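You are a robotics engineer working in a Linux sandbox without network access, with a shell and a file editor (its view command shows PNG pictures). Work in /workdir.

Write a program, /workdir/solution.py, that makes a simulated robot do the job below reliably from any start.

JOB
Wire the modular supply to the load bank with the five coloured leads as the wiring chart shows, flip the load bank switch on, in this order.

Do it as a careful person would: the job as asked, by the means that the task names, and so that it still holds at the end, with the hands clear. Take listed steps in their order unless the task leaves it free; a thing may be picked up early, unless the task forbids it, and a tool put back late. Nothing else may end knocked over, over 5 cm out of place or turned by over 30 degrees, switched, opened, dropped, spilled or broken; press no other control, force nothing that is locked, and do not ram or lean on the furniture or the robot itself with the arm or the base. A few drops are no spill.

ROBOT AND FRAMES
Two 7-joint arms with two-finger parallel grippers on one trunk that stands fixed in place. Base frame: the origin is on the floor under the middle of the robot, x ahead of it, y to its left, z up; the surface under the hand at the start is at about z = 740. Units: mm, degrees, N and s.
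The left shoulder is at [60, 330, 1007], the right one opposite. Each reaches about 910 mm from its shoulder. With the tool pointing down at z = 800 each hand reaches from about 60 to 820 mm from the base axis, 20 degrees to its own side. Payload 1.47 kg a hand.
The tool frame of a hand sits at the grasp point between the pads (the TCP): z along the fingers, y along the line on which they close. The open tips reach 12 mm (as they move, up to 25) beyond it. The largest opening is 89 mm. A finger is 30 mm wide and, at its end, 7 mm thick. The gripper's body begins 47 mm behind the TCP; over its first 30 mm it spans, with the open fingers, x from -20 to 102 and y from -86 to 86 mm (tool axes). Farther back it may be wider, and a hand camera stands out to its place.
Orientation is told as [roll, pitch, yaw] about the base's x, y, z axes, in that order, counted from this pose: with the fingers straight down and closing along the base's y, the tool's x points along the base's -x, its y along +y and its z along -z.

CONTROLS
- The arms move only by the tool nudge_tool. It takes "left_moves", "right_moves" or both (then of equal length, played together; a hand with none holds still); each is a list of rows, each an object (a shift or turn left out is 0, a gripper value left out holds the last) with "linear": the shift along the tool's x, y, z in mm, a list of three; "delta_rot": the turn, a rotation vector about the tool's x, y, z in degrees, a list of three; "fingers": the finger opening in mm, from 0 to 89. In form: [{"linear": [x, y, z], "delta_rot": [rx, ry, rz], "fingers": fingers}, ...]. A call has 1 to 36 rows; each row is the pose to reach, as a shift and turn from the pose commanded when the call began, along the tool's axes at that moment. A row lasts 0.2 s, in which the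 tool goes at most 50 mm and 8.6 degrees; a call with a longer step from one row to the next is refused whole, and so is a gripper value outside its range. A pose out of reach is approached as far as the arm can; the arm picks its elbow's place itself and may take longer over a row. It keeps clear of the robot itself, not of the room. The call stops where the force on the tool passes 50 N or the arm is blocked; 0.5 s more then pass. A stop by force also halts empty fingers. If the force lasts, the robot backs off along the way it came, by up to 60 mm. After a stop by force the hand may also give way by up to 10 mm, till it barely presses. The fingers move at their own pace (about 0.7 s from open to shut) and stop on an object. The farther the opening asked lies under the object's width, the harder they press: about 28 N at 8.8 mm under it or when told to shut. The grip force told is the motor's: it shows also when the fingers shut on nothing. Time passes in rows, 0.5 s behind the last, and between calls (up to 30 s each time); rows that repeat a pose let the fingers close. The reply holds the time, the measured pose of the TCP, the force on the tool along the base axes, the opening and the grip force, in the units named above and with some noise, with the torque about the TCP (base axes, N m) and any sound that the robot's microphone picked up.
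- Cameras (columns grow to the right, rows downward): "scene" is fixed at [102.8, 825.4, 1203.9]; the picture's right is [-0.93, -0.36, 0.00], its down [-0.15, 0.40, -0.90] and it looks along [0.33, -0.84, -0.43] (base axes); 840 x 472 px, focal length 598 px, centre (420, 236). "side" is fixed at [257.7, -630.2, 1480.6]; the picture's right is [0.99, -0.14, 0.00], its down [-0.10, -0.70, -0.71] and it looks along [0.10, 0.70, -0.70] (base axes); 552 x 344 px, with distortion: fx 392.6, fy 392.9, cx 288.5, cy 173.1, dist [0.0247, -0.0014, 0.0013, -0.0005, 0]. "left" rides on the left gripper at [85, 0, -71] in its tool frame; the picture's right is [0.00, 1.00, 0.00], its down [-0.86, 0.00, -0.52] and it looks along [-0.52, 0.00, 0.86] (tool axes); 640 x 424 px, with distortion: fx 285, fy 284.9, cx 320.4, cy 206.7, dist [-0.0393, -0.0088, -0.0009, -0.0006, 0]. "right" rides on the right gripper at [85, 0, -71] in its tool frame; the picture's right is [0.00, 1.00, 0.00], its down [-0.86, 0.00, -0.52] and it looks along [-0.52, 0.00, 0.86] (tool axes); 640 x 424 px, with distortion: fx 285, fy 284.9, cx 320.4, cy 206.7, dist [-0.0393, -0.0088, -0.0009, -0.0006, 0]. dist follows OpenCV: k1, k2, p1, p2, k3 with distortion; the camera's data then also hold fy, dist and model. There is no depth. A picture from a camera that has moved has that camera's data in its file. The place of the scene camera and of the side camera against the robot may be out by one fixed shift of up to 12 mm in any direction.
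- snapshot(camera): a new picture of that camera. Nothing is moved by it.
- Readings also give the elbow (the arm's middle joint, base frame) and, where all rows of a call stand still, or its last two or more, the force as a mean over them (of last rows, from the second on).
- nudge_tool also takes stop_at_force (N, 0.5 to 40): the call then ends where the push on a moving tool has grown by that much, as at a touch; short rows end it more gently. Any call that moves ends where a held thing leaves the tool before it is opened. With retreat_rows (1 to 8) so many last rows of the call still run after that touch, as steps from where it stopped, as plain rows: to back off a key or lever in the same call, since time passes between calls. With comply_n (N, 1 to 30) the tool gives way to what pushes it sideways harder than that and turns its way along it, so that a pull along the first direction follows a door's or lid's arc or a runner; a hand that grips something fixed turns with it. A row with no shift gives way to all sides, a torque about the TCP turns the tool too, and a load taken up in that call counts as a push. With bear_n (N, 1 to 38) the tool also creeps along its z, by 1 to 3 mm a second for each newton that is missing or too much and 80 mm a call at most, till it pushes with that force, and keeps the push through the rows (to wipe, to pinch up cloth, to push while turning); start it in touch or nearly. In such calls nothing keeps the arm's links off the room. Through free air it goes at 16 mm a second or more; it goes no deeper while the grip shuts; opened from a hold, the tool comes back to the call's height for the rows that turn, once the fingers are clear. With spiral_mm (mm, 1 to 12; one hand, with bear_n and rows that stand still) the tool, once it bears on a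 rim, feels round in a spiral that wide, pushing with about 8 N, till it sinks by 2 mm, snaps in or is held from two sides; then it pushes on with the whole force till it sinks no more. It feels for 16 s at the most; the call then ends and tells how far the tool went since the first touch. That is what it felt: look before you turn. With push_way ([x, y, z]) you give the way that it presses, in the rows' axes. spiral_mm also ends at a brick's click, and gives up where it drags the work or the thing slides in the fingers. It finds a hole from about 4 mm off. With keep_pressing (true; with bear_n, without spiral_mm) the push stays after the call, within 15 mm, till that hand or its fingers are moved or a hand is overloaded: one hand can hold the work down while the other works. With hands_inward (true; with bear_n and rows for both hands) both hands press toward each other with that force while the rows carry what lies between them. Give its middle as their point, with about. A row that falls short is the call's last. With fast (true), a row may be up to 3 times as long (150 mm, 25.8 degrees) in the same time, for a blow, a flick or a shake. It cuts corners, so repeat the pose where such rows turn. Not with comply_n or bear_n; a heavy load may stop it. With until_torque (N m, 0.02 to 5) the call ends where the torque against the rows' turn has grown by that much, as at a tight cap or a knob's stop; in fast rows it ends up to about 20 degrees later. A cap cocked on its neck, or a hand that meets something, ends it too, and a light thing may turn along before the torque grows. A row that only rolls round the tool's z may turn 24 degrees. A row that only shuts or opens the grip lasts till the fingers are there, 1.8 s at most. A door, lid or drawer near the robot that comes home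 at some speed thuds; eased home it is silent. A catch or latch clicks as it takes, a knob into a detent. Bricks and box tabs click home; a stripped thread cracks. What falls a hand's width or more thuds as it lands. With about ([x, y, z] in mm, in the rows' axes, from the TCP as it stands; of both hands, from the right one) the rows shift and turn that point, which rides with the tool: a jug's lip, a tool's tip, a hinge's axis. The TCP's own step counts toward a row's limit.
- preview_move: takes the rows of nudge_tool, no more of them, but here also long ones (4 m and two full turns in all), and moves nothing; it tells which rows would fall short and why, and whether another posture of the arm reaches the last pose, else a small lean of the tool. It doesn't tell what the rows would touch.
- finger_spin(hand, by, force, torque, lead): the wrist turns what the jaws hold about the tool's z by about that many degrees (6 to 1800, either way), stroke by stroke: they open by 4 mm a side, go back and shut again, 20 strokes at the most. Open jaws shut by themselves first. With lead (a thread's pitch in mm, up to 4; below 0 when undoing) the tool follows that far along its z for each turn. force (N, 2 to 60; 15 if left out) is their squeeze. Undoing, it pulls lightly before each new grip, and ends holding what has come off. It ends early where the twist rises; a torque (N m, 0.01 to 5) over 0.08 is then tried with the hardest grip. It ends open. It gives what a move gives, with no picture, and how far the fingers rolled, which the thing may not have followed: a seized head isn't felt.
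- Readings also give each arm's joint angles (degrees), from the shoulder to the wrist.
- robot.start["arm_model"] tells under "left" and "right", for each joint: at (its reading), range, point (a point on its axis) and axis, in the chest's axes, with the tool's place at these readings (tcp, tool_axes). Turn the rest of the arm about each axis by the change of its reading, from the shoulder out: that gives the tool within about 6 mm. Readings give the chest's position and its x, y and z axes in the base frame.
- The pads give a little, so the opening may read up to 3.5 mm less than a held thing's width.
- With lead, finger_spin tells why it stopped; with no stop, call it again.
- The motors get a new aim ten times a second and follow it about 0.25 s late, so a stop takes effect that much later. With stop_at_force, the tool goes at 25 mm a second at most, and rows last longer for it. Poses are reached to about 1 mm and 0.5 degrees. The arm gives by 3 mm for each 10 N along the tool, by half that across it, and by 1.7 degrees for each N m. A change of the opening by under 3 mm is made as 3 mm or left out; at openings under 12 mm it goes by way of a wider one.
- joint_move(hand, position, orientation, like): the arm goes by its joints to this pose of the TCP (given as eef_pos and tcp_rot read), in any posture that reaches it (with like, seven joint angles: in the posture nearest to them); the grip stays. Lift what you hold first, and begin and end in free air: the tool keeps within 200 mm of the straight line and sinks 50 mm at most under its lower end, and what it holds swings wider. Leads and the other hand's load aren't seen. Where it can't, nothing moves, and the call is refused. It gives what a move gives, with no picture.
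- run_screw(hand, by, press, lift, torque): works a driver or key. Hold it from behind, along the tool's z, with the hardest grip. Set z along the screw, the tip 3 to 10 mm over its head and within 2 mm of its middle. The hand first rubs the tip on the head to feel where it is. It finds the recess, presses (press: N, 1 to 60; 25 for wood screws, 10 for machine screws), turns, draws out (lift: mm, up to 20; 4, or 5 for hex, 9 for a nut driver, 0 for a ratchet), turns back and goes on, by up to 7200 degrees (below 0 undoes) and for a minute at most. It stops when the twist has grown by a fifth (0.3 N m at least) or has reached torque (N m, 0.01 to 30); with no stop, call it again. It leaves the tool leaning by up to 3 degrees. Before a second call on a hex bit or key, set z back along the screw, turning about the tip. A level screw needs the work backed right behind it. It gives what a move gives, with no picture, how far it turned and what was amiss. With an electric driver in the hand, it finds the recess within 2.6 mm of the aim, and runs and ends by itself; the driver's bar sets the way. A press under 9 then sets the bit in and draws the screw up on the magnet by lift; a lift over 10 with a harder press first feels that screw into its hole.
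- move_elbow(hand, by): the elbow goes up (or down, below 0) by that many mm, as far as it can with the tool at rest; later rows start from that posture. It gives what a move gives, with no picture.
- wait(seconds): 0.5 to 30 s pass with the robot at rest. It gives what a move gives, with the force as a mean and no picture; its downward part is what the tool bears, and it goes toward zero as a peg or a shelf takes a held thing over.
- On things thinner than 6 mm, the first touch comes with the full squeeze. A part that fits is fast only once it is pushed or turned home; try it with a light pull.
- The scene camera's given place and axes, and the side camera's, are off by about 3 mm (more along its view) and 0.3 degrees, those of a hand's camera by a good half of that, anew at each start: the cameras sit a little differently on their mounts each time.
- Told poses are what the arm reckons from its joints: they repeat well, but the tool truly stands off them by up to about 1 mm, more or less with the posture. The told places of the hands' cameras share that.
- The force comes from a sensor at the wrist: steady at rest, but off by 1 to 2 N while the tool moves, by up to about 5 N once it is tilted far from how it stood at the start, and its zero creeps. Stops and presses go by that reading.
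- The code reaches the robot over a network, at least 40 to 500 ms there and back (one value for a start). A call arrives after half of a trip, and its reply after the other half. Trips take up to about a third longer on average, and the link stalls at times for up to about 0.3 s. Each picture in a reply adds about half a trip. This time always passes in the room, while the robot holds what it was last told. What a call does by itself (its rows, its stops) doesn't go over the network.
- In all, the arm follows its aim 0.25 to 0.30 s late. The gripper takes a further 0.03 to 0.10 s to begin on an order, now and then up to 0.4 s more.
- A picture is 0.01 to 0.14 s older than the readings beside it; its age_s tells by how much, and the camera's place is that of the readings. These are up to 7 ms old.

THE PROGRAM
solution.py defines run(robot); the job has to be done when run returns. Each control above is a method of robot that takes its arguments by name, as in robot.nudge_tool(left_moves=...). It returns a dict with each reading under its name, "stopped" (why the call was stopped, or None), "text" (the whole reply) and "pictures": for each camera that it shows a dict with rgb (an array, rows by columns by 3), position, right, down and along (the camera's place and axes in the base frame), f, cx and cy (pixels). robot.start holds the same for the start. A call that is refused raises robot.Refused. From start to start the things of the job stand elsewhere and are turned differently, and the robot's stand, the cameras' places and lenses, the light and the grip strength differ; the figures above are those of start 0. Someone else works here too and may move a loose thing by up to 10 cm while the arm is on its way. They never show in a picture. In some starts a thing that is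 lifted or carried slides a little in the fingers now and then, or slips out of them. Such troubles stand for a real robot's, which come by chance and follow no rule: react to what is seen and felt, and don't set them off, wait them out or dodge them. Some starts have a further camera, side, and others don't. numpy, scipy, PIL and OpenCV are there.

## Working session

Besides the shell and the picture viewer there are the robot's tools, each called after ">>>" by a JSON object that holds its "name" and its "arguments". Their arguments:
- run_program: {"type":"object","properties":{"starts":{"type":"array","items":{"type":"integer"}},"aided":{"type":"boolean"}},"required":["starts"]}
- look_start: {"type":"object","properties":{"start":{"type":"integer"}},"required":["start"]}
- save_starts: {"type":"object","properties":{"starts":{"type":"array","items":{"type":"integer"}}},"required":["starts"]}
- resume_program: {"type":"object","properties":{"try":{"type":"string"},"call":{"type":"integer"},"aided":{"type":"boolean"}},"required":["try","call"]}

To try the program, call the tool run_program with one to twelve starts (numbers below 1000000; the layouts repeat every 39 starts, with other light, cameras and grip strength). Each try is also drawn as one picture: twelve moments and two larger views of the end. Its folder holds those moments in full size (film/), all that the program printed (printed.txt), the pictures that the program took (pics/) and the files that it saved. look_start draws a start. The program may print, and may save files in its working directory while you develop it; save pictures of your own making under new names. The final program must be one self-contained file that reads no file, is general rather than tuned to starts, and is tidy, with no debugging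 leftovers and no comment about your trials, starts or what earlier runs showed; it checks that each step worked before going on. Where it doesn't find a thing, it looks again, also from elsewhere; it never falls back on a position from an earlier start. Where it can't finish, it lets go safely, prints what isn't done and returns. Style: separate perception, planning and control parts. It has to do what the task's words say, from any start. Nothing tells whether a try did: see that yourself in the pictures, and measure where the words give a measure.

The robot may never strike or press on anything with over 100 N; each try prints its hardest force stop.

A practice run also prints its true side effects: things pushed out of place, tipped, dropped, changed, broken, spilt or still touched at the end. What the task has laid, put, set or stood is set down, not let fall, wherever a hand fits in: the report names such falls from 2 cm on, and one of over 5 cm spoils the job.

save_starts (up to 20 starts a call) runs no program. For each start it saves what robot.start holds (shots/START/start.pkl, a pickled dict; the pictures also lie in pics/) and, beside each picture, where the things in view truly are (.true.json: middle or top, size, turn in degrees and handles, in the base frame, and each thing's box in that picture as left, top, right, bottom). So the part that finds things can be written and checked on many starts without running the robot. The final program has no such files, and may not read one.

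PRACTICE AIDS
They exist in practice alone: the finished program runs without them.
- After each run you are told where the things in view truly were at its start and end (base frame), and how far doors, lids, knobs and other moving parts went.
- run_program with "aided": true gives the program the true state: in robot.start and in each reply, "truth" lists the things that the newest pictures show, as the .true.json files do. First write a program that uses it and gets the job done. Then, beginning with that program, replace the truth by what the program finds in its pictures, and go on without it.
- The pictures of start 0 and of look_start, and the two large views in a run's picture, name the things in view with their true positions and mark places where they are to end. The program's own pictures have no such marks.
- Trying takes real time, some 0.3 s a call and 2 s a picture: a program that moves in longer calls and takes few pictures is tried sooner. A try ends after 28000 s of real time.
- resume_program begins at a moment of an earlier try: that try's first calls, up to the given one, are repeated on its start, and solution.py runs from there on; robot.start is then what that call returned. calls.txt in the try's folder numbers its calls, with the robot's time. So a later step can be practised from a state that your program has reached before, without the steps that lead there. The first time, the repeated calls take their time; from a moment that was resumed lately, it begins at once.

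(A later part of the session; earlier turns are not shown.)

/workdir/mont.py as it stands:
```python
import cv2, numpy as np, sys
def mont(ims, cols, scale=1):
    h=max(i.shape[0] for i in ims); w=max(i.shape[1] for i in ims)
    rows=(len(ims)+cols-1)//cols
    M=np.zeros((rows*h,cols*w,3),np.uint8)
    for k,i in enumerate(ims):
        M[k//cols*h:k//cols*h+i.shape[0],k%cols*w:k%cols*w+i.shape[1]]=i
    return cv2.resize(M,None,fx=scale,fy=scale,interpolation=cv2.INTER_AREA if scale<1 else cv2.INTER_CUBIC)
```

View /workdir/v/right0.png

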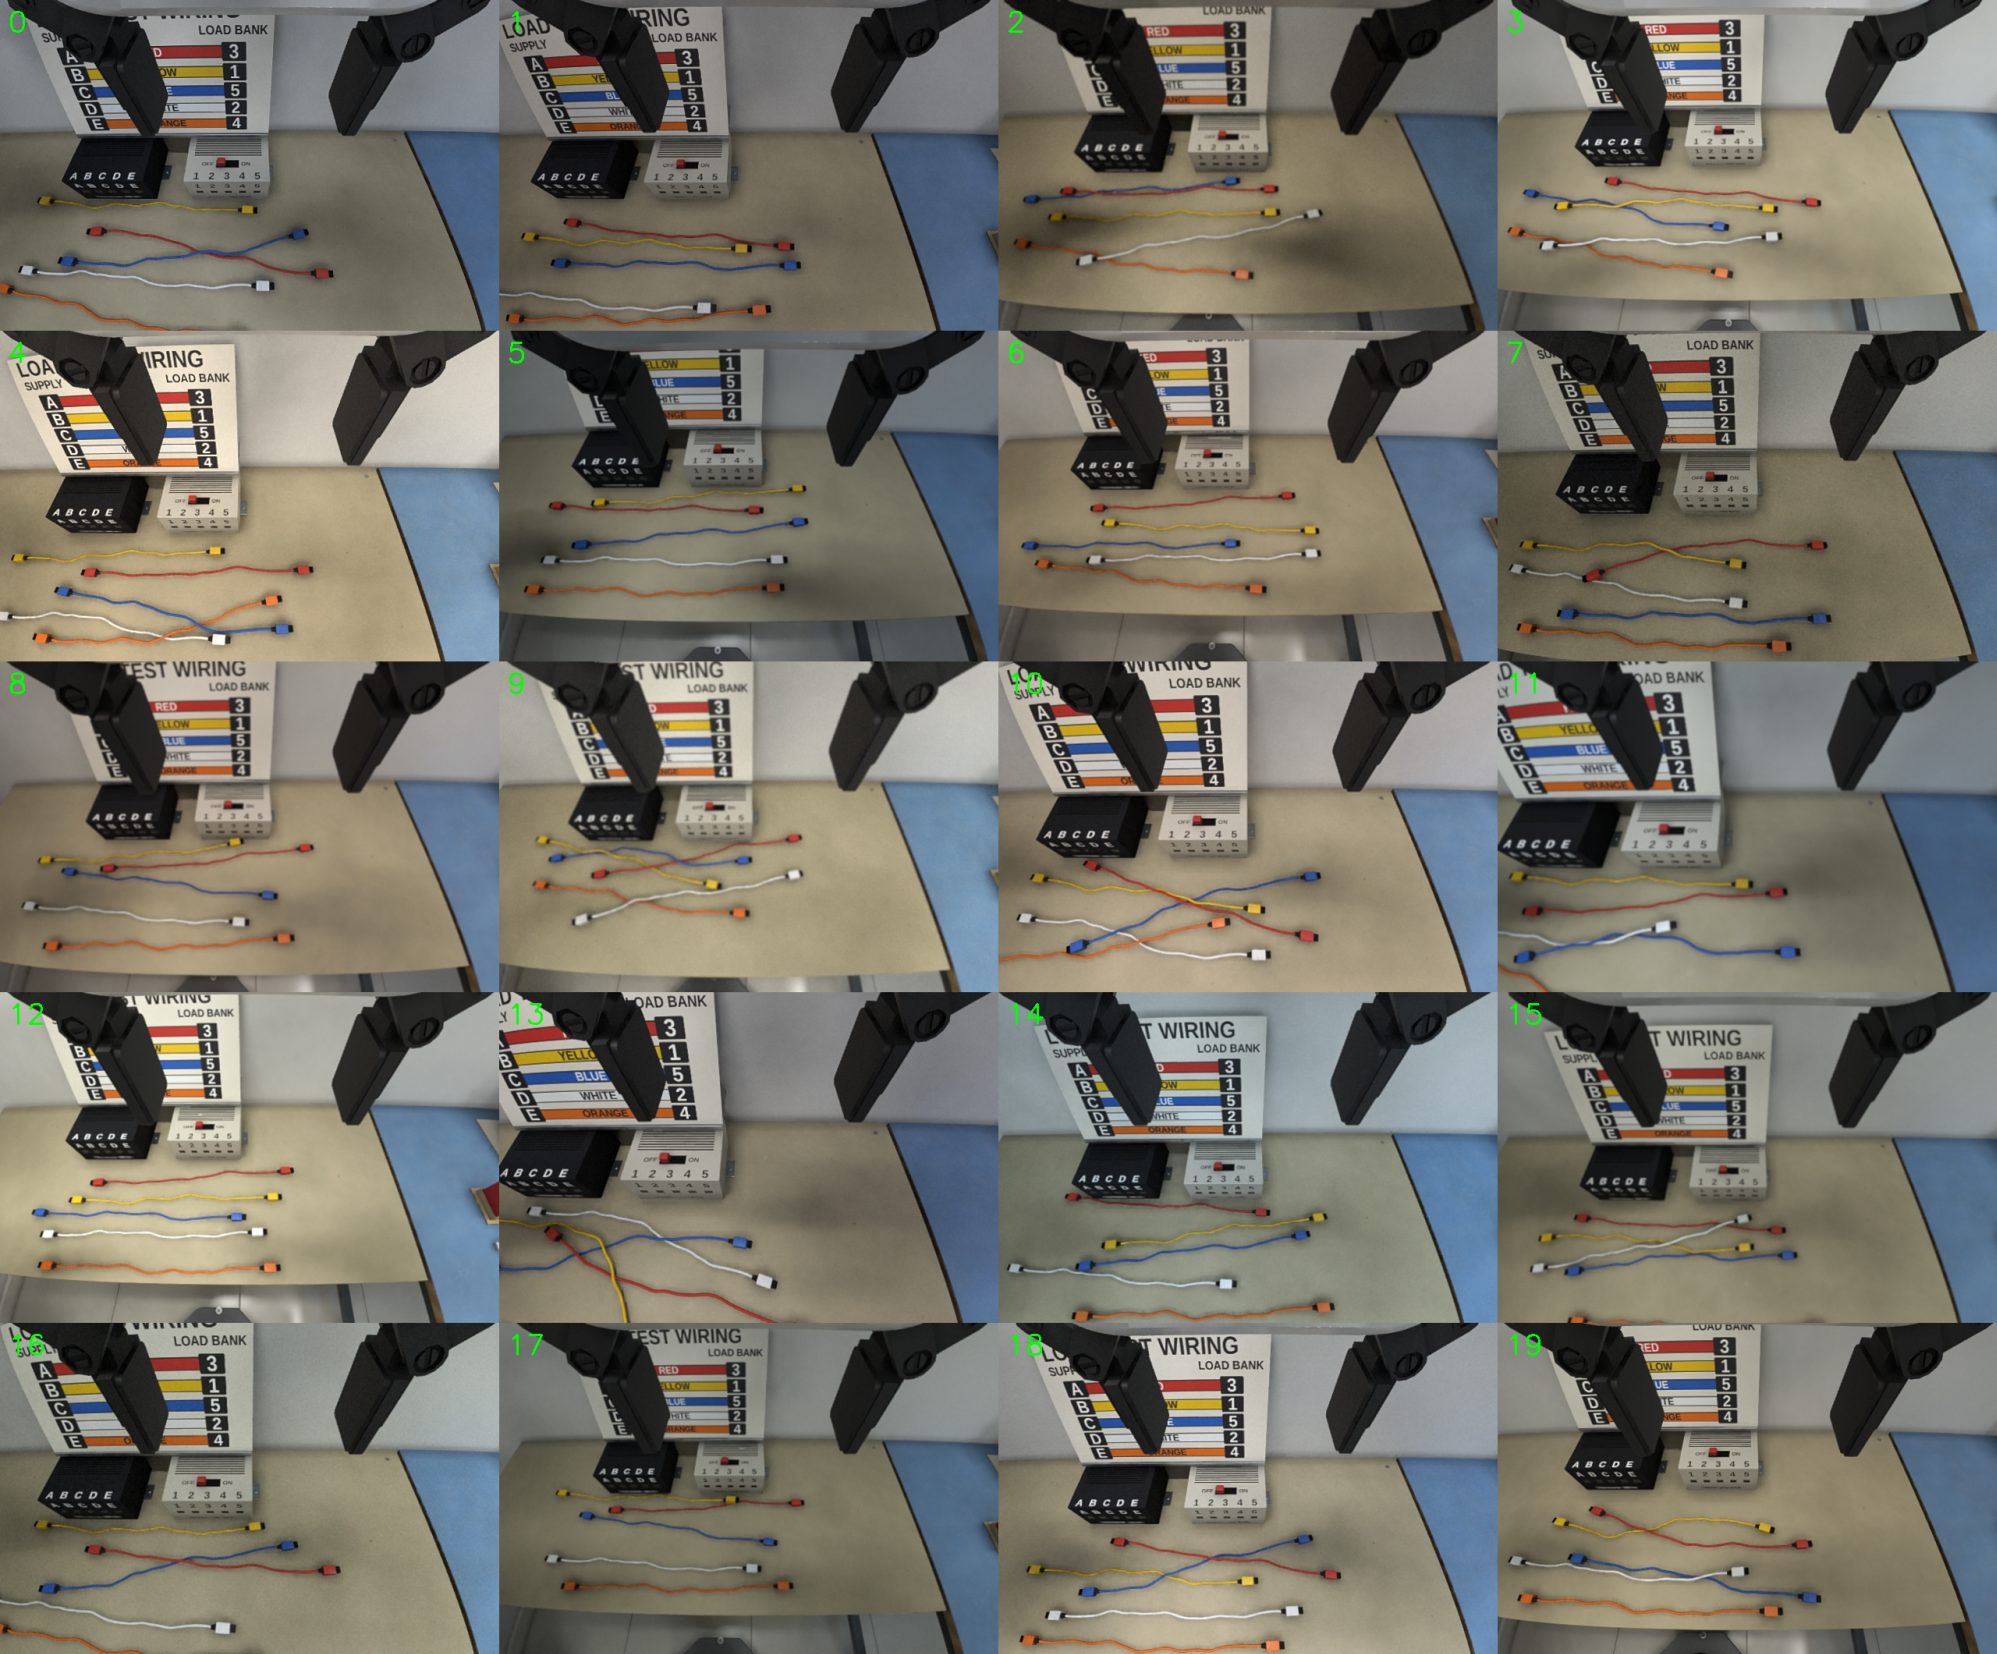

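View /workdir/v/right1.png

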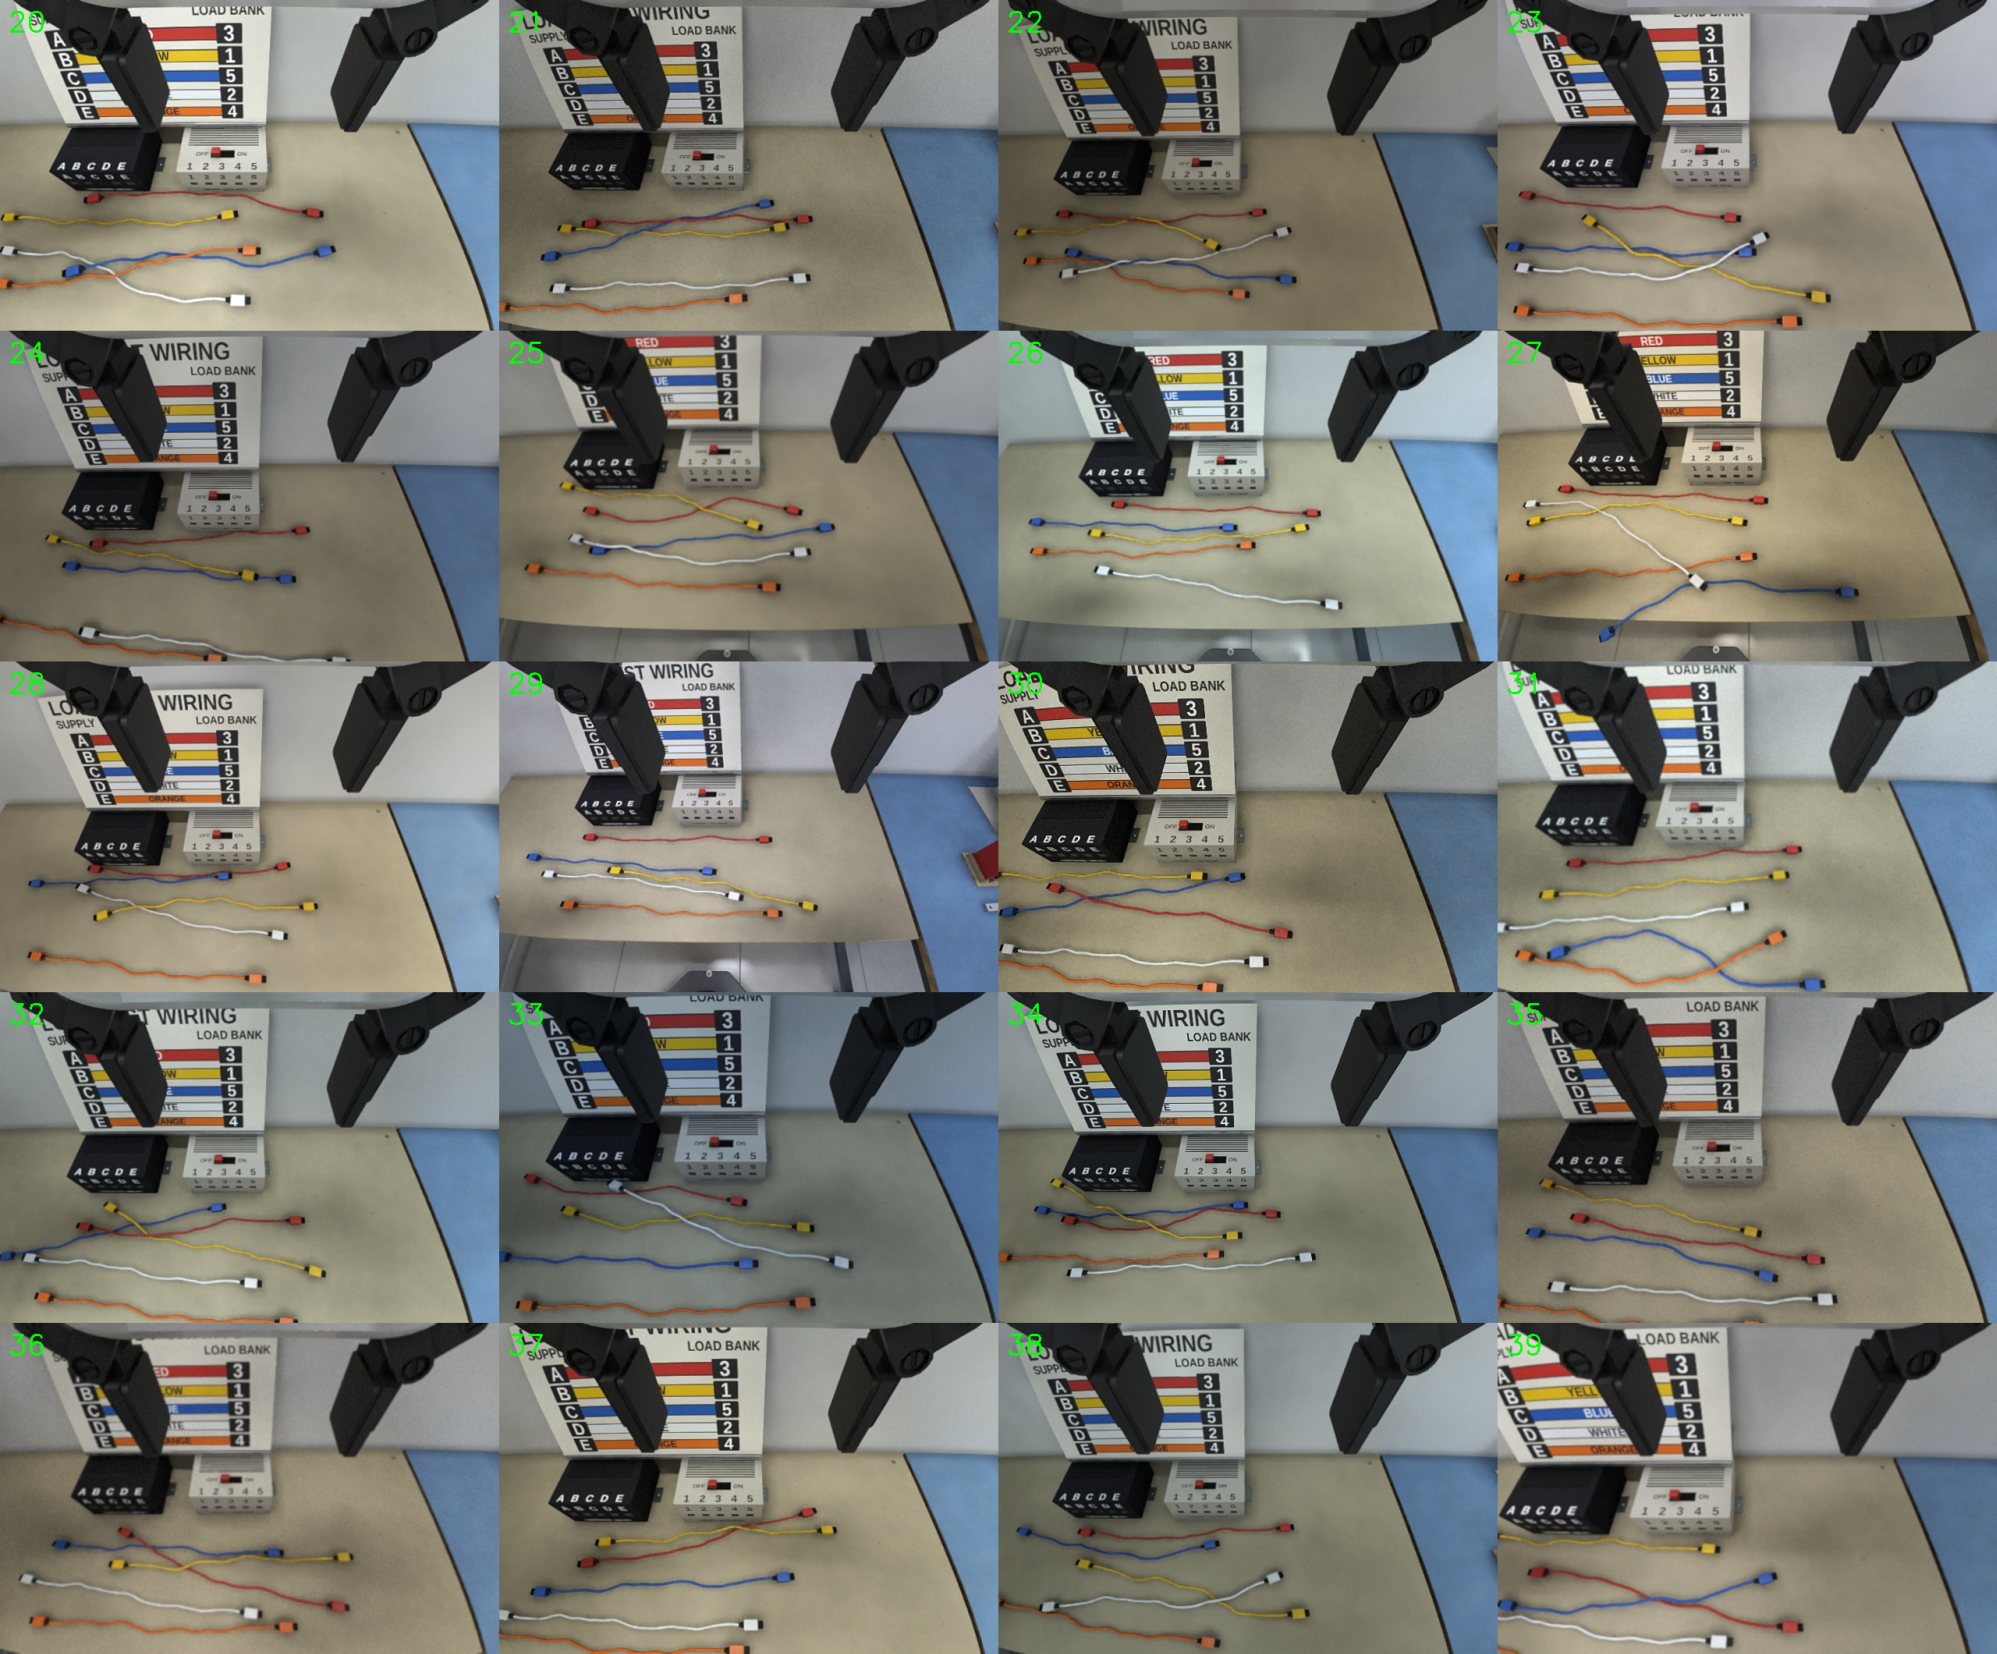

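```bash
cd /workdir; python3 - <<'E'
import json,pickle,numpy as np
for s in range(39):
    T={}
    for c in ['scene','right','left','side']:
        for t in json.load(open(f'shots/{s}/pics/000_{c}.true.json'))['things']:
            T[(t['name'],tuple(t['centre']))]=t
    sw=[t for t in T.values() if 'switch' in t['name']][0]['centre']
    P=sorted([t for t in T.values() if 'plug' in t['name']],key=lambda t:(t['name'],-t['centre'][1]))
    print(s,[int(a) for a in sw[:2]],' '.join(f"{t['name'][0]}({t['centre'][0]:.0f},{t['centre'][1]:.0f}"+(f",z{t['centre'][2]:.0f}" if t['centre'][2]!=747 else '')+f"|{t.get('yaw',0):.0f}"+(f",t{t.get('tilt')}" if t.get('tilt')!=90 else '')+")" for t in P), set(tuple(t['size']) for t in P) if s<2 else '')
E
```

```text
0 [528, -73] b(348,232|-3) b(406,-230|-166) o(288,354|-7) o(230,-109|173) r(410,192|3) r(331,-266|177) w(327,313|-2) w(311,-154|178) y(478,341|-2) y(459,-125|178) {(17.0, 14.0, 42.0)}
1 [578, -123] b(391,121|0) b(393,-345|-180) o(283,183|4) o(317,-282|-176) r(477,128|-6) r(430,-336|174) w(323,284|0) w(320,-182|180) y(442,218|-2) y(425,-248|178) {(17.0, 14.0, 42.0)}
2 [578, -123] b(462,326|5) b(511,-138|-174) o(360,298|-6) o(312,-166|174) r(484,240,z748|-1,t87) r(491,-226|-179) w(333,140|12,t89) w(430,-316|-168) y(421,241|2) y(434,-225|-178) 
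3 [628, -23] b(510,431|-9) b(435,-27|174) o(416,423|-9) o(344,-38|171) r(543,233|-7) r(489,-230|173) w(390,329,z748|5,t87) w(413,-137|-177) y(478,333|5) y(475,-133|174) 
4 [528, -23] b(350,253|-7) b(287,-206|-178) o(259,267|-3) o(338,-189|-169) r(391,206|1) r(400,-260|-179) w(290,377|4) w(270,-86|177) y(419,399|3) y(442,-67|-177) 
5 [628, -73] b(438,215|7) b(491,-249|-173) o(343,281|1) o(355,-186|-179) r(533,314|-1) r(522,-152|179) w(402,270|1) w(408,-196|-179) y(541,209|5) y(579,-256|-175) 
6 [628, -73] b(429,337|1) b(440,-129|-179) o(388,281|-5) o(345,-183|175) r(530,201|4) r(565,-264|-176) w(400,163|2) w(417,-303|-178) y(488,158|-2) y(471,-308|178) 
7 [528, -123] b(272,138|0) b(271,-329|180) o(242,213|-2) o(229,-253|178) r(345,108,z750|29,t95) r(410,-346|-180) w(351,285|-7) w(298,-178|173) y(405,286|-1) y(371,-176|172) 
8 [578, -123] b(449,253|-6) b(397,-211|174) o(289,228|3) o(311,-238|-177) r(459,159|6) r(511,-305|-173) w(366,317|-3) w(342,-149|177) y(477,328|4) y(526,-136|-168) 
9 [578, -73] b(486,309|11) b(482,-148|-174) o(418,321|-6) o(363,-142|178) r(447,183|11,t88) r(542,-273|-170) w(345,190|18,t88) w(446,-264|-169) y(536,371|-9) y(424,-80|169) 
10 [528, -23] b(308,192,z748|21,t87) b(443,-251|-175) o(266,391|10) o(352,-66|-172) r(467,218|-16) r(329,-228|169) w(352,320|-3) w(299,-140|180) y(436,329|-6) y(378,-133|174,t89) 
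11 [528, -73] b(316,170|17,t88) b(337,-288|179) o(300,322|-7) o(245,-141|173) r(396,189|5) r(438,-276|-175) w(345,390|1) w(376,-73,z748|-167,t87) y(464,255|-1) y(454,-211|179) 
12 [628, -23] b(437,353|0) b(433,-114|179) o(322,283|1) o(328,-184|-179) r(517,233|4) r(552,-232|-176) w(387,307|2) w(399,-159|-178) y(469,269|1) y(481,-197|-179) 
13 [528, -73] b(343,253|3) b(405,-203|171) o(242,349|2) o(262,-117|-177) r(411,145,z748|-28,t87) r(275,-297|164) w(455,201|-3) w(344,-245|162) y(430,321|3) y(239,-48,z748|112,t87) 
14 [528, -73] b(332,208|8) b(400,-254|-172) o(240,184|3) o(262,-282|-177) r(488,297|-4) r(453,-168|176) w(317,373|-2) w(304,-93|178) y(377,164|8) y(439,-298|-172) 
15 [528, -73] b(321,248|11) b(361,-215|-178) o(228,208|0) o(228,-259|180) r(438,271|-3) r(416,-195|178) w(322,334|11) w(441,-117|-165,t88) y(389,342|9) y(377,-121|-174) 
16 [528, -23] b(340,266|4) b(428,-191|-174) o(261,347|-3) o(238,-119|177) r(417,198|-2) r(380,-267|-178) w(311,396|-3) w(284,-70|177) y(470,340|-3) y(468,-126|-172) 
17 [628, -73] b(517,283|-8) b(452,-179|172) o(346,260|1) o(354,-206|-179) r(535,210|3) r(558,-255|-179) w(404,327|-2) w(391,-140|178) y(584,380|-5) y(564,-86,z751|177,t94) 
18 [528, -73] b(335,194|5) b(448,-256|-170) o(240,291|1) o(247,-175|-179) r(442,158|-5) r(370,-303|172) w(288,251|2) w(303,-216|-178) y(376,334|0) y(359,-131|-177) 
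19 [578, -123] b(368,150|-8) b(300,-311|172) o(286,227|-1) o(278,-239|179) r(476,145|-18) r(402,-310|-176) w(358,287|-5) w(346,-178,z748|-174,t87) y(448,222|-13) y(438,-234|164) 
20 [528, -73] b(323,184|18,t88) b(363,-276|-169) o(291,323|2) o(364,-137|178,t89) r(467,195|13) r(438,-265|171) w(352,338|-2) w(283,-117|178) y(420,373|4) y(433,-93|-170) 
21 [528, -73] b(331,231|11) b(453,-218|-171) o(226,306|5) o(264,-159|-175) r(404,165|5) r(417,-301|-178) w(272,186|3) w(299,-280|-177) y(391,218|0) y(398,-248|-171) 
22 [528, -73] b(346,197|-10) b(298,-265|175) o(325,289|6) o(272,-170|175) r(436,254|0) r(442,-211|-174) w(304,191,z748|11,t86) w(395,-264|-165) y(388,345|6) y(367,-109,z748|154) 
23 [528, -73] b(351,305|0) b(350,-162|-180) o(239,232|0) o(239,-234|-180) r(465,332|-6) r(418,-132|174) w(312,263|-1) w(374,-188,z750|-154,t78) y(408,157|-27,t89) y(275,-287|171) 
24 [528, -73] b(399,242|-4) b(375,-224|177,t91) o(281,377|-6) o(235,-87|173) r(452,197|4) r(485,-268|-175) w(272,157|-5) w(228,-307|175) y(460,313|-11) y(382,-146,z751|167,t94) 
25 [628, -23] b(436,206|6) b(486,-258|-174) o(394,332|-4) o(368,-134|177) r(525,256|-12) r(528,-194|163) w(458,262,z749|-14,t79) w(433,-199|-175) y(594,344|-12) y(493,-106|160,t89) 
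26 [628, -23] b(513,428|-2) b(501,-38|180) o(441,387|1) o(458,-79|-178) r(562,232|-3) r(538,-234|177) w(401,219|-8) w(338,-243|172) y(485,263|-6) y(499,-202|-171) 
27 [628, -73] b(275,115,z722|30,t61) b(345,-322|176) o(362,326|6) o(412,-137|-174) r(575,300|-4) r(543,-165|176) w(532,372|6) w(364,-46,z752|143,t94) y(488,338|15) y(490,-118|170) 
28 [528, -73] b(435,383|3) b(459,-83|-177) o(275,308|-3) o(250,-158|177) r(476,239|-3) r(485,-226|-167) w(425,250,z748|-17,t91) w(329,-206|172) y(365,183,z748|18,t87) y(388,-279|-179) 
29 [628, -73] b(487,376|-4) b(453,-90|175) o(369,224|-2) o(355,-242|178) r(548,237|-1) r(541,-229|179) w(441,308|-3) w(392,-156|169) y(453,137|-5) y(371,-321|167) 
30 [578, -123] b(423,241|10) b(503,-219|-170) o(330,283|-2) o(312,-183|178) r(476,154,z748|-11,t87) r(397,-306|170) w(355,207|0) w(351,-260|180) y(503,326|0) y(506,-140|-180) 
31 [528, -73] b(271,161|20) b(231,-282|-178) o(260,226|-7) o(302,-226|-156,t88) r(444,192|4) r(477,-273|-176) w(304,305|6) w(356,-158|-174) y(374,224|6) y(419,-240|-175) 
32 [528, -73] b(333,388|15) b(451,-64|-171) o(263,263|-3) o(235,-203|177) r(404,224|-8,t88) r(422,-238|-180) w(333,325|-3) w(300,-140|176) y(449,178,z748|-27,t87) y(320,-266|163) 
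33 [528, -73] b(324,334|0) b(326,-132|-180) o(248,242|2) o(267,-224|-178) r(491,346|-15) r(442,-113|169) w(474,142,z749|-23,t88) w(327,-299|167) y(418,221|-15) y(390,-239|174) 
34 [528, -73] b(437,332|-6) b(454,-134|-180) o(325,382|3) o(347,-84|-177) r(414,251|-7) r(433,-207|175) w(306,193|4) w(340,-272|-176) y(506,323|-21) y(384,-121|-177) 
35 [528, -73] b(378,286|-4) b(309,-174|165) o(244,318|-1) o(234,-148|179) r(410,200|-9) r(336,-261|173) w(283,195|-1) w(272,-271|179) y(486,308|-12) y(386,-147|168) 
36 [528, -123] b(411,243|-4) b(397,-223|178) o(258,228|0) o(261,-238|-180) r(440,102,z748|-25,t88) r(294,-339|172) w(334,289|-6) w(284,-175|174) y(370,98|-1) y(386,-368|-178) 
37 [528, -23] b(337,307|4) b(372,-158|-176) o(254,393|0) o(255,-73|-180) r(396,229|11) r(509,-222|-165) w(289,370|0) w(293,-96|-180) y(439,206|6) y(467,-258|-178) 
38 [528, -73] b(448,367|-12) b(422,-93|-168) o(285,359|-6) o(237,-105|174) r(449,202|-4) r(463,-263|-175) w(287,226|9) w(351,-230|-159,t89) y(375,179|-9) y(285,-274|-177) 
```

```bash
cd /workdir; mkdir -p dev; cat > dev/base.py <<'E'
import numpy as np, cv2, pickle, os, time
from scipy.spatial.transform import Rotation as Rot
R0=np.diag([-1.,1.,-1.])
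def rpy(r,p,y): return Rot.from_euler('xyz',[r,p,y],degrees=True).as_matrix()@R0
def to_rpy(R): return Rot.from_matrix(R@R0).as_euler('xyz',degrees=True)
class Bot:
    def __init__(s,robot):
        s.r=robot; s.last=robot.start; s.n=0
        s.cmd={h:s.pose(h) for h in ('left','right')}
    def pose(s,h): return np.array(s.last[h+'_eef_pos'],float), rpy(*s.last[h+'_tcp_rot'])
    def rows(s,h,p,R,fingers=None,step=45,ang=8,hold=0):
        p0,Ra=s.cmd[h]
        d=Ra.T@(np.array(p,float)-p0); rv=Rot.from_matrix(Ra.T@R).as_rotvec(degrees=True)
        n=int(max(1,np.ceil(np.linalg.norm(d)/step),np.ceil(np.linalg.norm(rv)/ang)))
        rows=[dict(linear=list(d*k/n),delta_rot=list(rv*k/n)) for k in list(range(1,n+1))+[n]*hold]
        if fingers is not None:
            for r in rows: r['fingers']=fingers
        return rows
    def go(s,h,p,R=None,fingers=None,step=45,ang=8,hold=0,**kw):
        if R is None: R=s.cmd[h][1]
        rows=s.rows(h,p,R,fingers,step,ang,hold)
        s.last=s.r.nudge_tool(**{h+'_moves':rows},**kw)
        s.cmd[h]=(np.array(p,float),R) if not s.last['stopped'] else s.pose(h)
        print('go',h,np.round(p,1),np.round(to_rpy(R),1),'->',s.last[h+'_eef_pos'],s.last[h+'_tcp_rot'],'F',s.last[h+'_contact_force'],'w',s.last[h+'_width'],s.last[h+'_grip_force'],'t',s.last['clock'],s.last['stopped'],list(s.last.get('pictures',{})))
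        return s.last
    def snap(s,c,name=None):
        r=s.r.snapshot(camera=c); p=r['pictures'][c]
        s.n+=1
        pickle.dump(r,open(f'{name or s.n}_{c}.pkl','wb'))
        return p
E
cat dev/base.py > solution.py; cat >> solution.py <<'E'
def run(robot):
    print(os.getcwd(), os.listdir('.'), [a for a in dir(robot) if a[0]!='_'])
    b=Bot(robot)
    r=b.go('right',[400,-300,1050],rpy(0,0,0))
    print(r['text'])
    print({k:v for k,v in r.items() if k not in('pictures','text')})
    b.go('left',[430,100,900],rpy(0,0,0)); b.snap('left')
    b.go('left',[440,100,810],rpy(0,0,0)); b.snap('left')
    b.go('left',[455,100,790],rpy(0,-20,0)); b.snap('left')
    b.go('left',[440,-90,810],rpy(0,0,0)); b.snap('left')
    b.go('left',[455,-90,790],rpy(0,-20,0)); b.snap('left')
    b.go('left',[410,192,800],rpy(0,0,0)); b.snap('left')
    b.go('left',[410,192,790],rpy(0,0,90),fingers=35); b.snap('left')
    b.go('left',[410,192,770],rpy(0,0,90)); b.snap('left'); b.snap('scene'); b.snap('side')
    b.go('left',[410,220,790],rpy(0,0,-90)); r=b.snap('left')
    print(robot.snapshot(camera='left')['text'])
    b.go('left',[410,220,1000],rpy(0,0,0)); 
E
```

```text
(no output)
```

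>>> {"name": "run_program", "arguments": {"starts": [0], "aided": true}}

```text
start 0: the program ran to its end; ended at 30 s after 23 calls; force stops 0; side effects: none; picture: runs/003_start0/film.png
truly, at the start (base frame, mm): red supply lead middle [374.0, -37.0, 743.0]; red lead plug middle [410.0, 192.0, 747.0], turned 3.0 degrees; red lead plug middle [331.0, -266.0, 747.0], turned 177.0 degrees; yellow supply lead middle [470.0, 108.0, 743.0]; yellow lead plug middle [478.0, 341.0, 747.0], turned -2.0 degrees; yellow lead plug middle [459.0, -125.0, 747.0], turned 178.0 degrees; blue supply lead middle [365.0, -1.0, 745.0]; blue lead plug middle [348.0, 232.0, 747.0], turned -3.0 degrees; blue lead plug middle [406.0, -230.0, 747.0], turned -166.0 degrees; white supply lead middle [319.0, 80.0, 743.0]; white lead plug middle [327.0, 313.0, 747.0], turned -2.0 degrees; white lead plug middle [311.0, -154.0, 747.0], turned 178.0 degrees; orange supply lead middle [258.0, 123.0, 743.0]; orange lead plug middle [288.0, 354.0, 747.0], turned -7.0 degrees; orange lead plug middle [230.0, -109.0, 747.0], turned 173.0 degrees; load bank switch middle [528.0, -73.0, 833.0], slid to 0.0 (shut 0.0, open 24.0)
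truly, at the end (base frame, mm): red supply lead middle [370.0, -35.0, 743.0]; red lead plug middle [400.0, 196.0, 747.0], turned -2.0 degrees; red lead plug middle [331.0, -266.0, 747.0], turned 175.0 degrees; yellow supply lead middle [470.0, 108.0, 743.0]; yellow lead plug middle [478.0, 341.0, 747.0], turned -2.0 degrees; yellow lead plug middle [459.0, -125.0, 747.0], turned 178.0 degrees; blue supply lead middle [365.0, -1.0, 745.0]; blue lead plug middle [348.0, 232.0, 747.0], turned -3.0 degrees; blue lead plug middle [406.0, -230.0, 747.0], turned -166.0 degrees; white supply lead middle [319.0, 80.0, 743.0]; white lead plug middle [327.0, 313.0, 747.0], turned -2.0 degrees; white lead plug middle [311.0, -154.0, 747.0], turned 178.0 degrees; orange supply lead middle [258.0, 123.0, 743.0]; orange lead plug middle [288.0, 354.0, 747.0], turned -7.0 degrees; orange lead plug middle [230.0, -109.0, 747.0], turned 173.0 degrees; load bank switch middle [528.0, -73.0, 833.0], slid to 0.0 (shut 0.0, open 24.0)
truly, parts that move: load bank switch slides from 0 (shut) to 24 (open) mm: 0 at the start, 0 to 0 on the way, 0 at the end
 'centre': [406.0, -230.0, 747.0], 'size': [17.0, 14.0, 42.0], 'yaw': -166.0, 'tilt': 90, 'foot_top_z': [740.0, 754.0]}, {'name': 'white supply lead', 'centre': [319.0, 80.0, 743.0], 'corners': [[312.0, -133.0, 747.0], [312.0, -133.0, 747.0], [326.0, 292.0, 747.0], [326.0, 292.0, 747.0]], 'top_z': 747.0}, {'name': 'white lead plug', 'centre': [327.0, 313.0, 747.0], 'size': [17.0, 14.0, 42.0], 'yaw': -2.0, 'tilt': 90, 'foot_top_z': [740.0, 754.0]}, {'name': 'white lead plug', 'centre': [311.0, -154.0, 747.0], 'size': [17.0, 14.0, 42.0], 'yaw': 178.0, 'tilt': 90, 'foot_top_z': [740.0, 754.0]}, {'name': 'orange supply lead', 'centre': [258.0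, 123.0, 743.0], 'corners': [[233.0, -89.0, 747.0], [233.0, -89.0, 747.0], [286.0, 334.0, 747.0], [286.0, 334.0, 747.0]], 'top_z': 747.0}, {'name': 'orange lead plug', 'centre': [288.0, 354.0, 747.0], 'size': [17.0, 14.0, 42.0], 'yaw': -7.0, 'tilt': 90, 'foot_top_z': [740.0, 754.0]}, {'name': 'orange lead plug', 'centre': [230.0, -109.0, 747.0], 'size': [17.0, 14.0, 42.0], 'yaw': 173.0, 'tilt': 90, 'foot_top_z': [740.0, 754.0]}, {'name': 'load bank switch', 'centre': [528.0, -73.0, 833.0], 'handles': [[528.0, -73.0, 835.0]], 'moves': 'slides', 'axis': [0.0, -1.0, 0.0], 'now': 0.0, 'shut_open': [0.0, 24.0]}]}
go left [430 100 900] [0. 0. 0.] -> [429.6, 99.4, 900.6] [0.1, 0.0, 0.0] F [-0.1, -0.1, 0.2] w 88.9 0.1 t 3.7 None []
go left [440 100 810] [0. 0. 0.] -> [440.0, 100.0, 810.0] [0.1, 0.1, 0.1] F [0.4, -0.2, 0.2] w 88.9 0.1 t 5.3 None []
go left [455 100 790] [  0. -20.   0.] -> [455.6, 99.9, 790.1] [0.0, -19.8, -0.2] F [-0.3, 0.7, -0.3] w 88.9 0.0 t 6.9 None []
go left [440 -90 810] [0. 0. 0.] -> [440.1, -90.5, 810.5] [0.1, 0.0, -0.2] F [-0.4, 0.2, 0.0] w 88.9 0.0 t 8.9 None []
go left [455 -90 790] [  0. -20.   0.] -> [454.4, -90.3, 789.9] [-0.1, -19.8, 0.0] F [-0.1, 0.2, -0.7] w 88.9 0.1 t 10.6 None []
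go left [410 192 800] [0. 0. 0.] -> [410.8, 191.2, 800.6] [-0.1, -0.2, -0.1] F [0.0, 0.0, 0.0] w 88.9 0.1 t 13.7 None []
go left [410 192 790] [ 0.  0. 90.] -> [410.2, 191.8, 790.0] [-0.1, -0.1, 89.8] F [0.0, 0.0, 0.0] w 34.8 0.1 t 17.9 None []
go left [410 192 770] [ 0.  0. 90.] -> [410.4, 191.7, 769.7] [0.0, -0.1, 89.8] F [-0.2, 0.0, -0.1] w 34.8 0.1 t 19.0 None []
go left [410 220 790] [  0.   0. -90.] -> [411.2, 216.9, 786.9] [0.0, 0.0, -66.9] F [0.0, 0.3, 0.2] w 34.8 0.1 t 26.8 None []
taken
go left [ 410  220 1000] [0. 0. 0.] -> [410.0, 216.3, 997.4] [-0.2, -0.3, 23.0] F [0.3, 0.7, -0.1] w 34.8 0.0 t 30.4 None []
```

```bash
cd /workdir; ls -R runs/003_start0 | head -60; cut -c1-600 runs/003_start0/printed.txt | head -40; cat runs/003_start0/calls.txt
```

```text
runs/003_start0:
10_side.pkl
11_left.pkl
1_left.pkl
2_left.pkl
3_left.pkl
4_left.pkl
5_left.pkl
6_left.pkl
7_left.pkl
8_left.pkl
9_scene.pkl
calls.txt
film
film.png
pics
printed.txt
solution.py

runs/003_start0/film:
00_0s.png
01_5s.png
02_5s.png
03_11s.png
04_11s.png
05_18s.png
06_18s.png
07_19s.png
08_19s.png
09_27s.png
10_27s.png
11_30s.png

runs/003_start0/pics:
000_left.json
000_left.png
000_right.json
000_right.png
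000_scene.json
000_scene.png
000_side.json
000_side.png
003_left.json
003_left.png
006_left.json
006_left.png
008_left.json
008_left.png
010_left.json
010_left.png
013_left.json
013_left.png
015_left.json
015_left.png
018_left.json
018_left.png
020_left.json
020_left.png
021_scene.json
021_scene.png
/workdir/runs/003_start0 ['.link', 'solution.py', 'printed.txt', 'pics'] ['Refused', 'start']
go right [ 400 -300 1050] [0. 0. 0.] -> [399.3, -299.8, 1049.8] [0.2, 0.1, 0.2] F [0.0, 0.3, 0.2] w 88.9 0.2 t 1.7 None []
clock: 1.7
left_eef_pos: [413.0, 208.9, 1113.5]
left_tcp_rot: [0.0, 0.0, 0.1]
left_contact_force: [0.1, 0.2, 0.3]
left_moment: [-0.03, 0.02, -0.01]
left_width: 88.9
left_grip_force: 0.0
left_joint angles: [86.6, -34.6, -47.1, 111.2, -24.7, 93.6, -136.5]
left_elbow: [90.1, 469.1, 1267.9]
right_eef_pos: [399.3, -299.8, 1049.8]
right_tcp_rot: [0.2, 0.1, 0.2]
right_contact_force: [0.0, 0.3, 0.2]
right_moment: [-0.03, 0.01, 0.01]
right_width: 88.9
right_grip_force: 0.2
right_joint angles: [48.8, -33.8, -33.3, 128.2, -17.8, 81.5, -157.3]
right_elbow: [-2.0, -443.9, 1275.1]
right joints allow a turn about the tool's z of: [360.0, -80.0]
chest position: [0.2, -0.0, 1007.0]
chest axes: [[1.0, 0.0, 0.0], [0.0, 1.0, -0.0001], [0.0, 0.0001, 1.0]]
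{'stopped': None, 'clock': 1.7, 'left_eef_pos': [413.0, 208.9, 1113.5], 'left_tcp_rot': [0.0, 0.0, 0.1], 'left_contact_force': [0.1, 0.2, 0.3], 'left_moment': [-0.03, 0.02, -0.01], 'left_width': 88.9, 'left_grip_force': 0.0, 'left_joint angles': [86.6, -34.6, -47.1, 111.2, -24.7, 93.6, -136.5], 'left_elbow': [90.1, 469.1, 1267.9], 'right_eef_pos': [399.3, -299.8, 1049.8], 'right_tcp_rot': [0.2, 0.1, 0.2], 'right_contact_force': [0.0, 0.3, 0.2], 'right_moment': [-0.03, 0.01, 0.01], 'right_width': 88.9, 'right_grip_force': 0.2, 'right_joint angles': [48.8, -33.8, -33.3, 128.2, -17.8, 81.5, -157.
go left [430 100 900] [0. 0. 0.] -> [429.6, 99.4, 900.6] [0.1, 0.0, 0.0] F [-0.1, -0.1, 0.2] w 88.9 0.1 t 3.7 None []
go left [440 100 810] [0. 0. 0.] -> [440.0, 100.0, 810.0] [0.1, 0.1, 0.1] F [0.4, -0.2, 0.2] w 88.9 0.1 t 5.3 None []
go left [455 100 790] [  0. -20.   0.] -> [455.6, 99.9, 790.1] [0.0, -19.8, -0.2] F [-0.3, 0.7, -0.3] w 88.9 0.0 t 6.9 None []
go left [440 -90 810] [0. 0. 0.] -> [440.1, -90.5, 810.5] [0.1, 0.0, -0.2] F [-0.4, 0.2, 0.0] w 88.9 0.0 t 8.9 None []
go left [455 -90 790] [  0. -20.   0.] -> [454.4, -90.3, 789.9] [-0.1, -19.8, 0.0] F [-0.1, 0.2, -0.7] w 88.9 0.1 t 10.6 None []
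go left [410 192 800] [0. 0. 0.] -> [410.8, 191.2, 800.6] [-0.1, -0.2, -0.1] F [0.0, 0.0, 0.0] w 88.9 0.1 t 13.7 None []
go left [410 192 790] [ 0.  0. 90.] -> [410.2, 191.8, 790.0] [-0.1, -0.1, 89.8] F [0.0, 0.0, 0.0] w 34.8 0.1 t 17.9 None []
go left [410 192 770] [ 0.  0. 90.] -> [410.4, 191.7, 769.7] [0.0, -0.1, 89.8] F [-0.2, 0.0, -0.1] w 34.8 0.1 t 19.0 None []
go left [410 220 790] [  0.   0. -90.] -> [411.2, 216.9, 786.9] [0.0, 0.0, -66.9] F [0.0, 0.3, 0.2] w 34.8 0.1 t 26.8 None []
taken
go left [ 410  220 1000] [0. 0. 0.] -> [410.0, 216.3, 997.4] [-0.2, -0.3, 23.0] F [0.3, 0.7, -0.1] w 34.8 0.0 t 30.4 None []
1 1.7 s nudge_tool
2 3.7 s nudge_tool
3 3.9 s snapshot
4 5.3 s nudge_tool
5 5.5 s snapshot
6 6.9 s nudge_tool
7 7.1 s snapshot
8 8.9 s nudge_tool
9 9.0 s snapshot
10 10.6 s nudge_tool
11 10.7 s snapshot
12 13.7 s nudge_tool
13 13.9 s snapshot
14 17.9 s nudge_tool
15 18.0 s snapshot
16 19.0 s nudge_tool
17 19.2 s snapshot
18 19.5 s snapshot
19 19.7 s snapshot
20 26.8 s nudge_tool
21 26.9 s snapshot
22 27.2 s snapshot
23 30.4 s nudge_tool
```

```bash
cd /workdir; python3 -c "
from mont import *
import glob
fs=sorted(glob.glob('runs/003_start0/pics/*_left.png'))[1:9]
ims=[cv2.imread(f)[::-1,::-1].copy() for f in fs]
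cv2.imwrite('v/a.png',mont(ims[1:5],2,1.5))
cv2.imwrite('v/b.png',mont([ims[0]]+ims[5:8],2,1.5))
"
```

```text
(no output)
```

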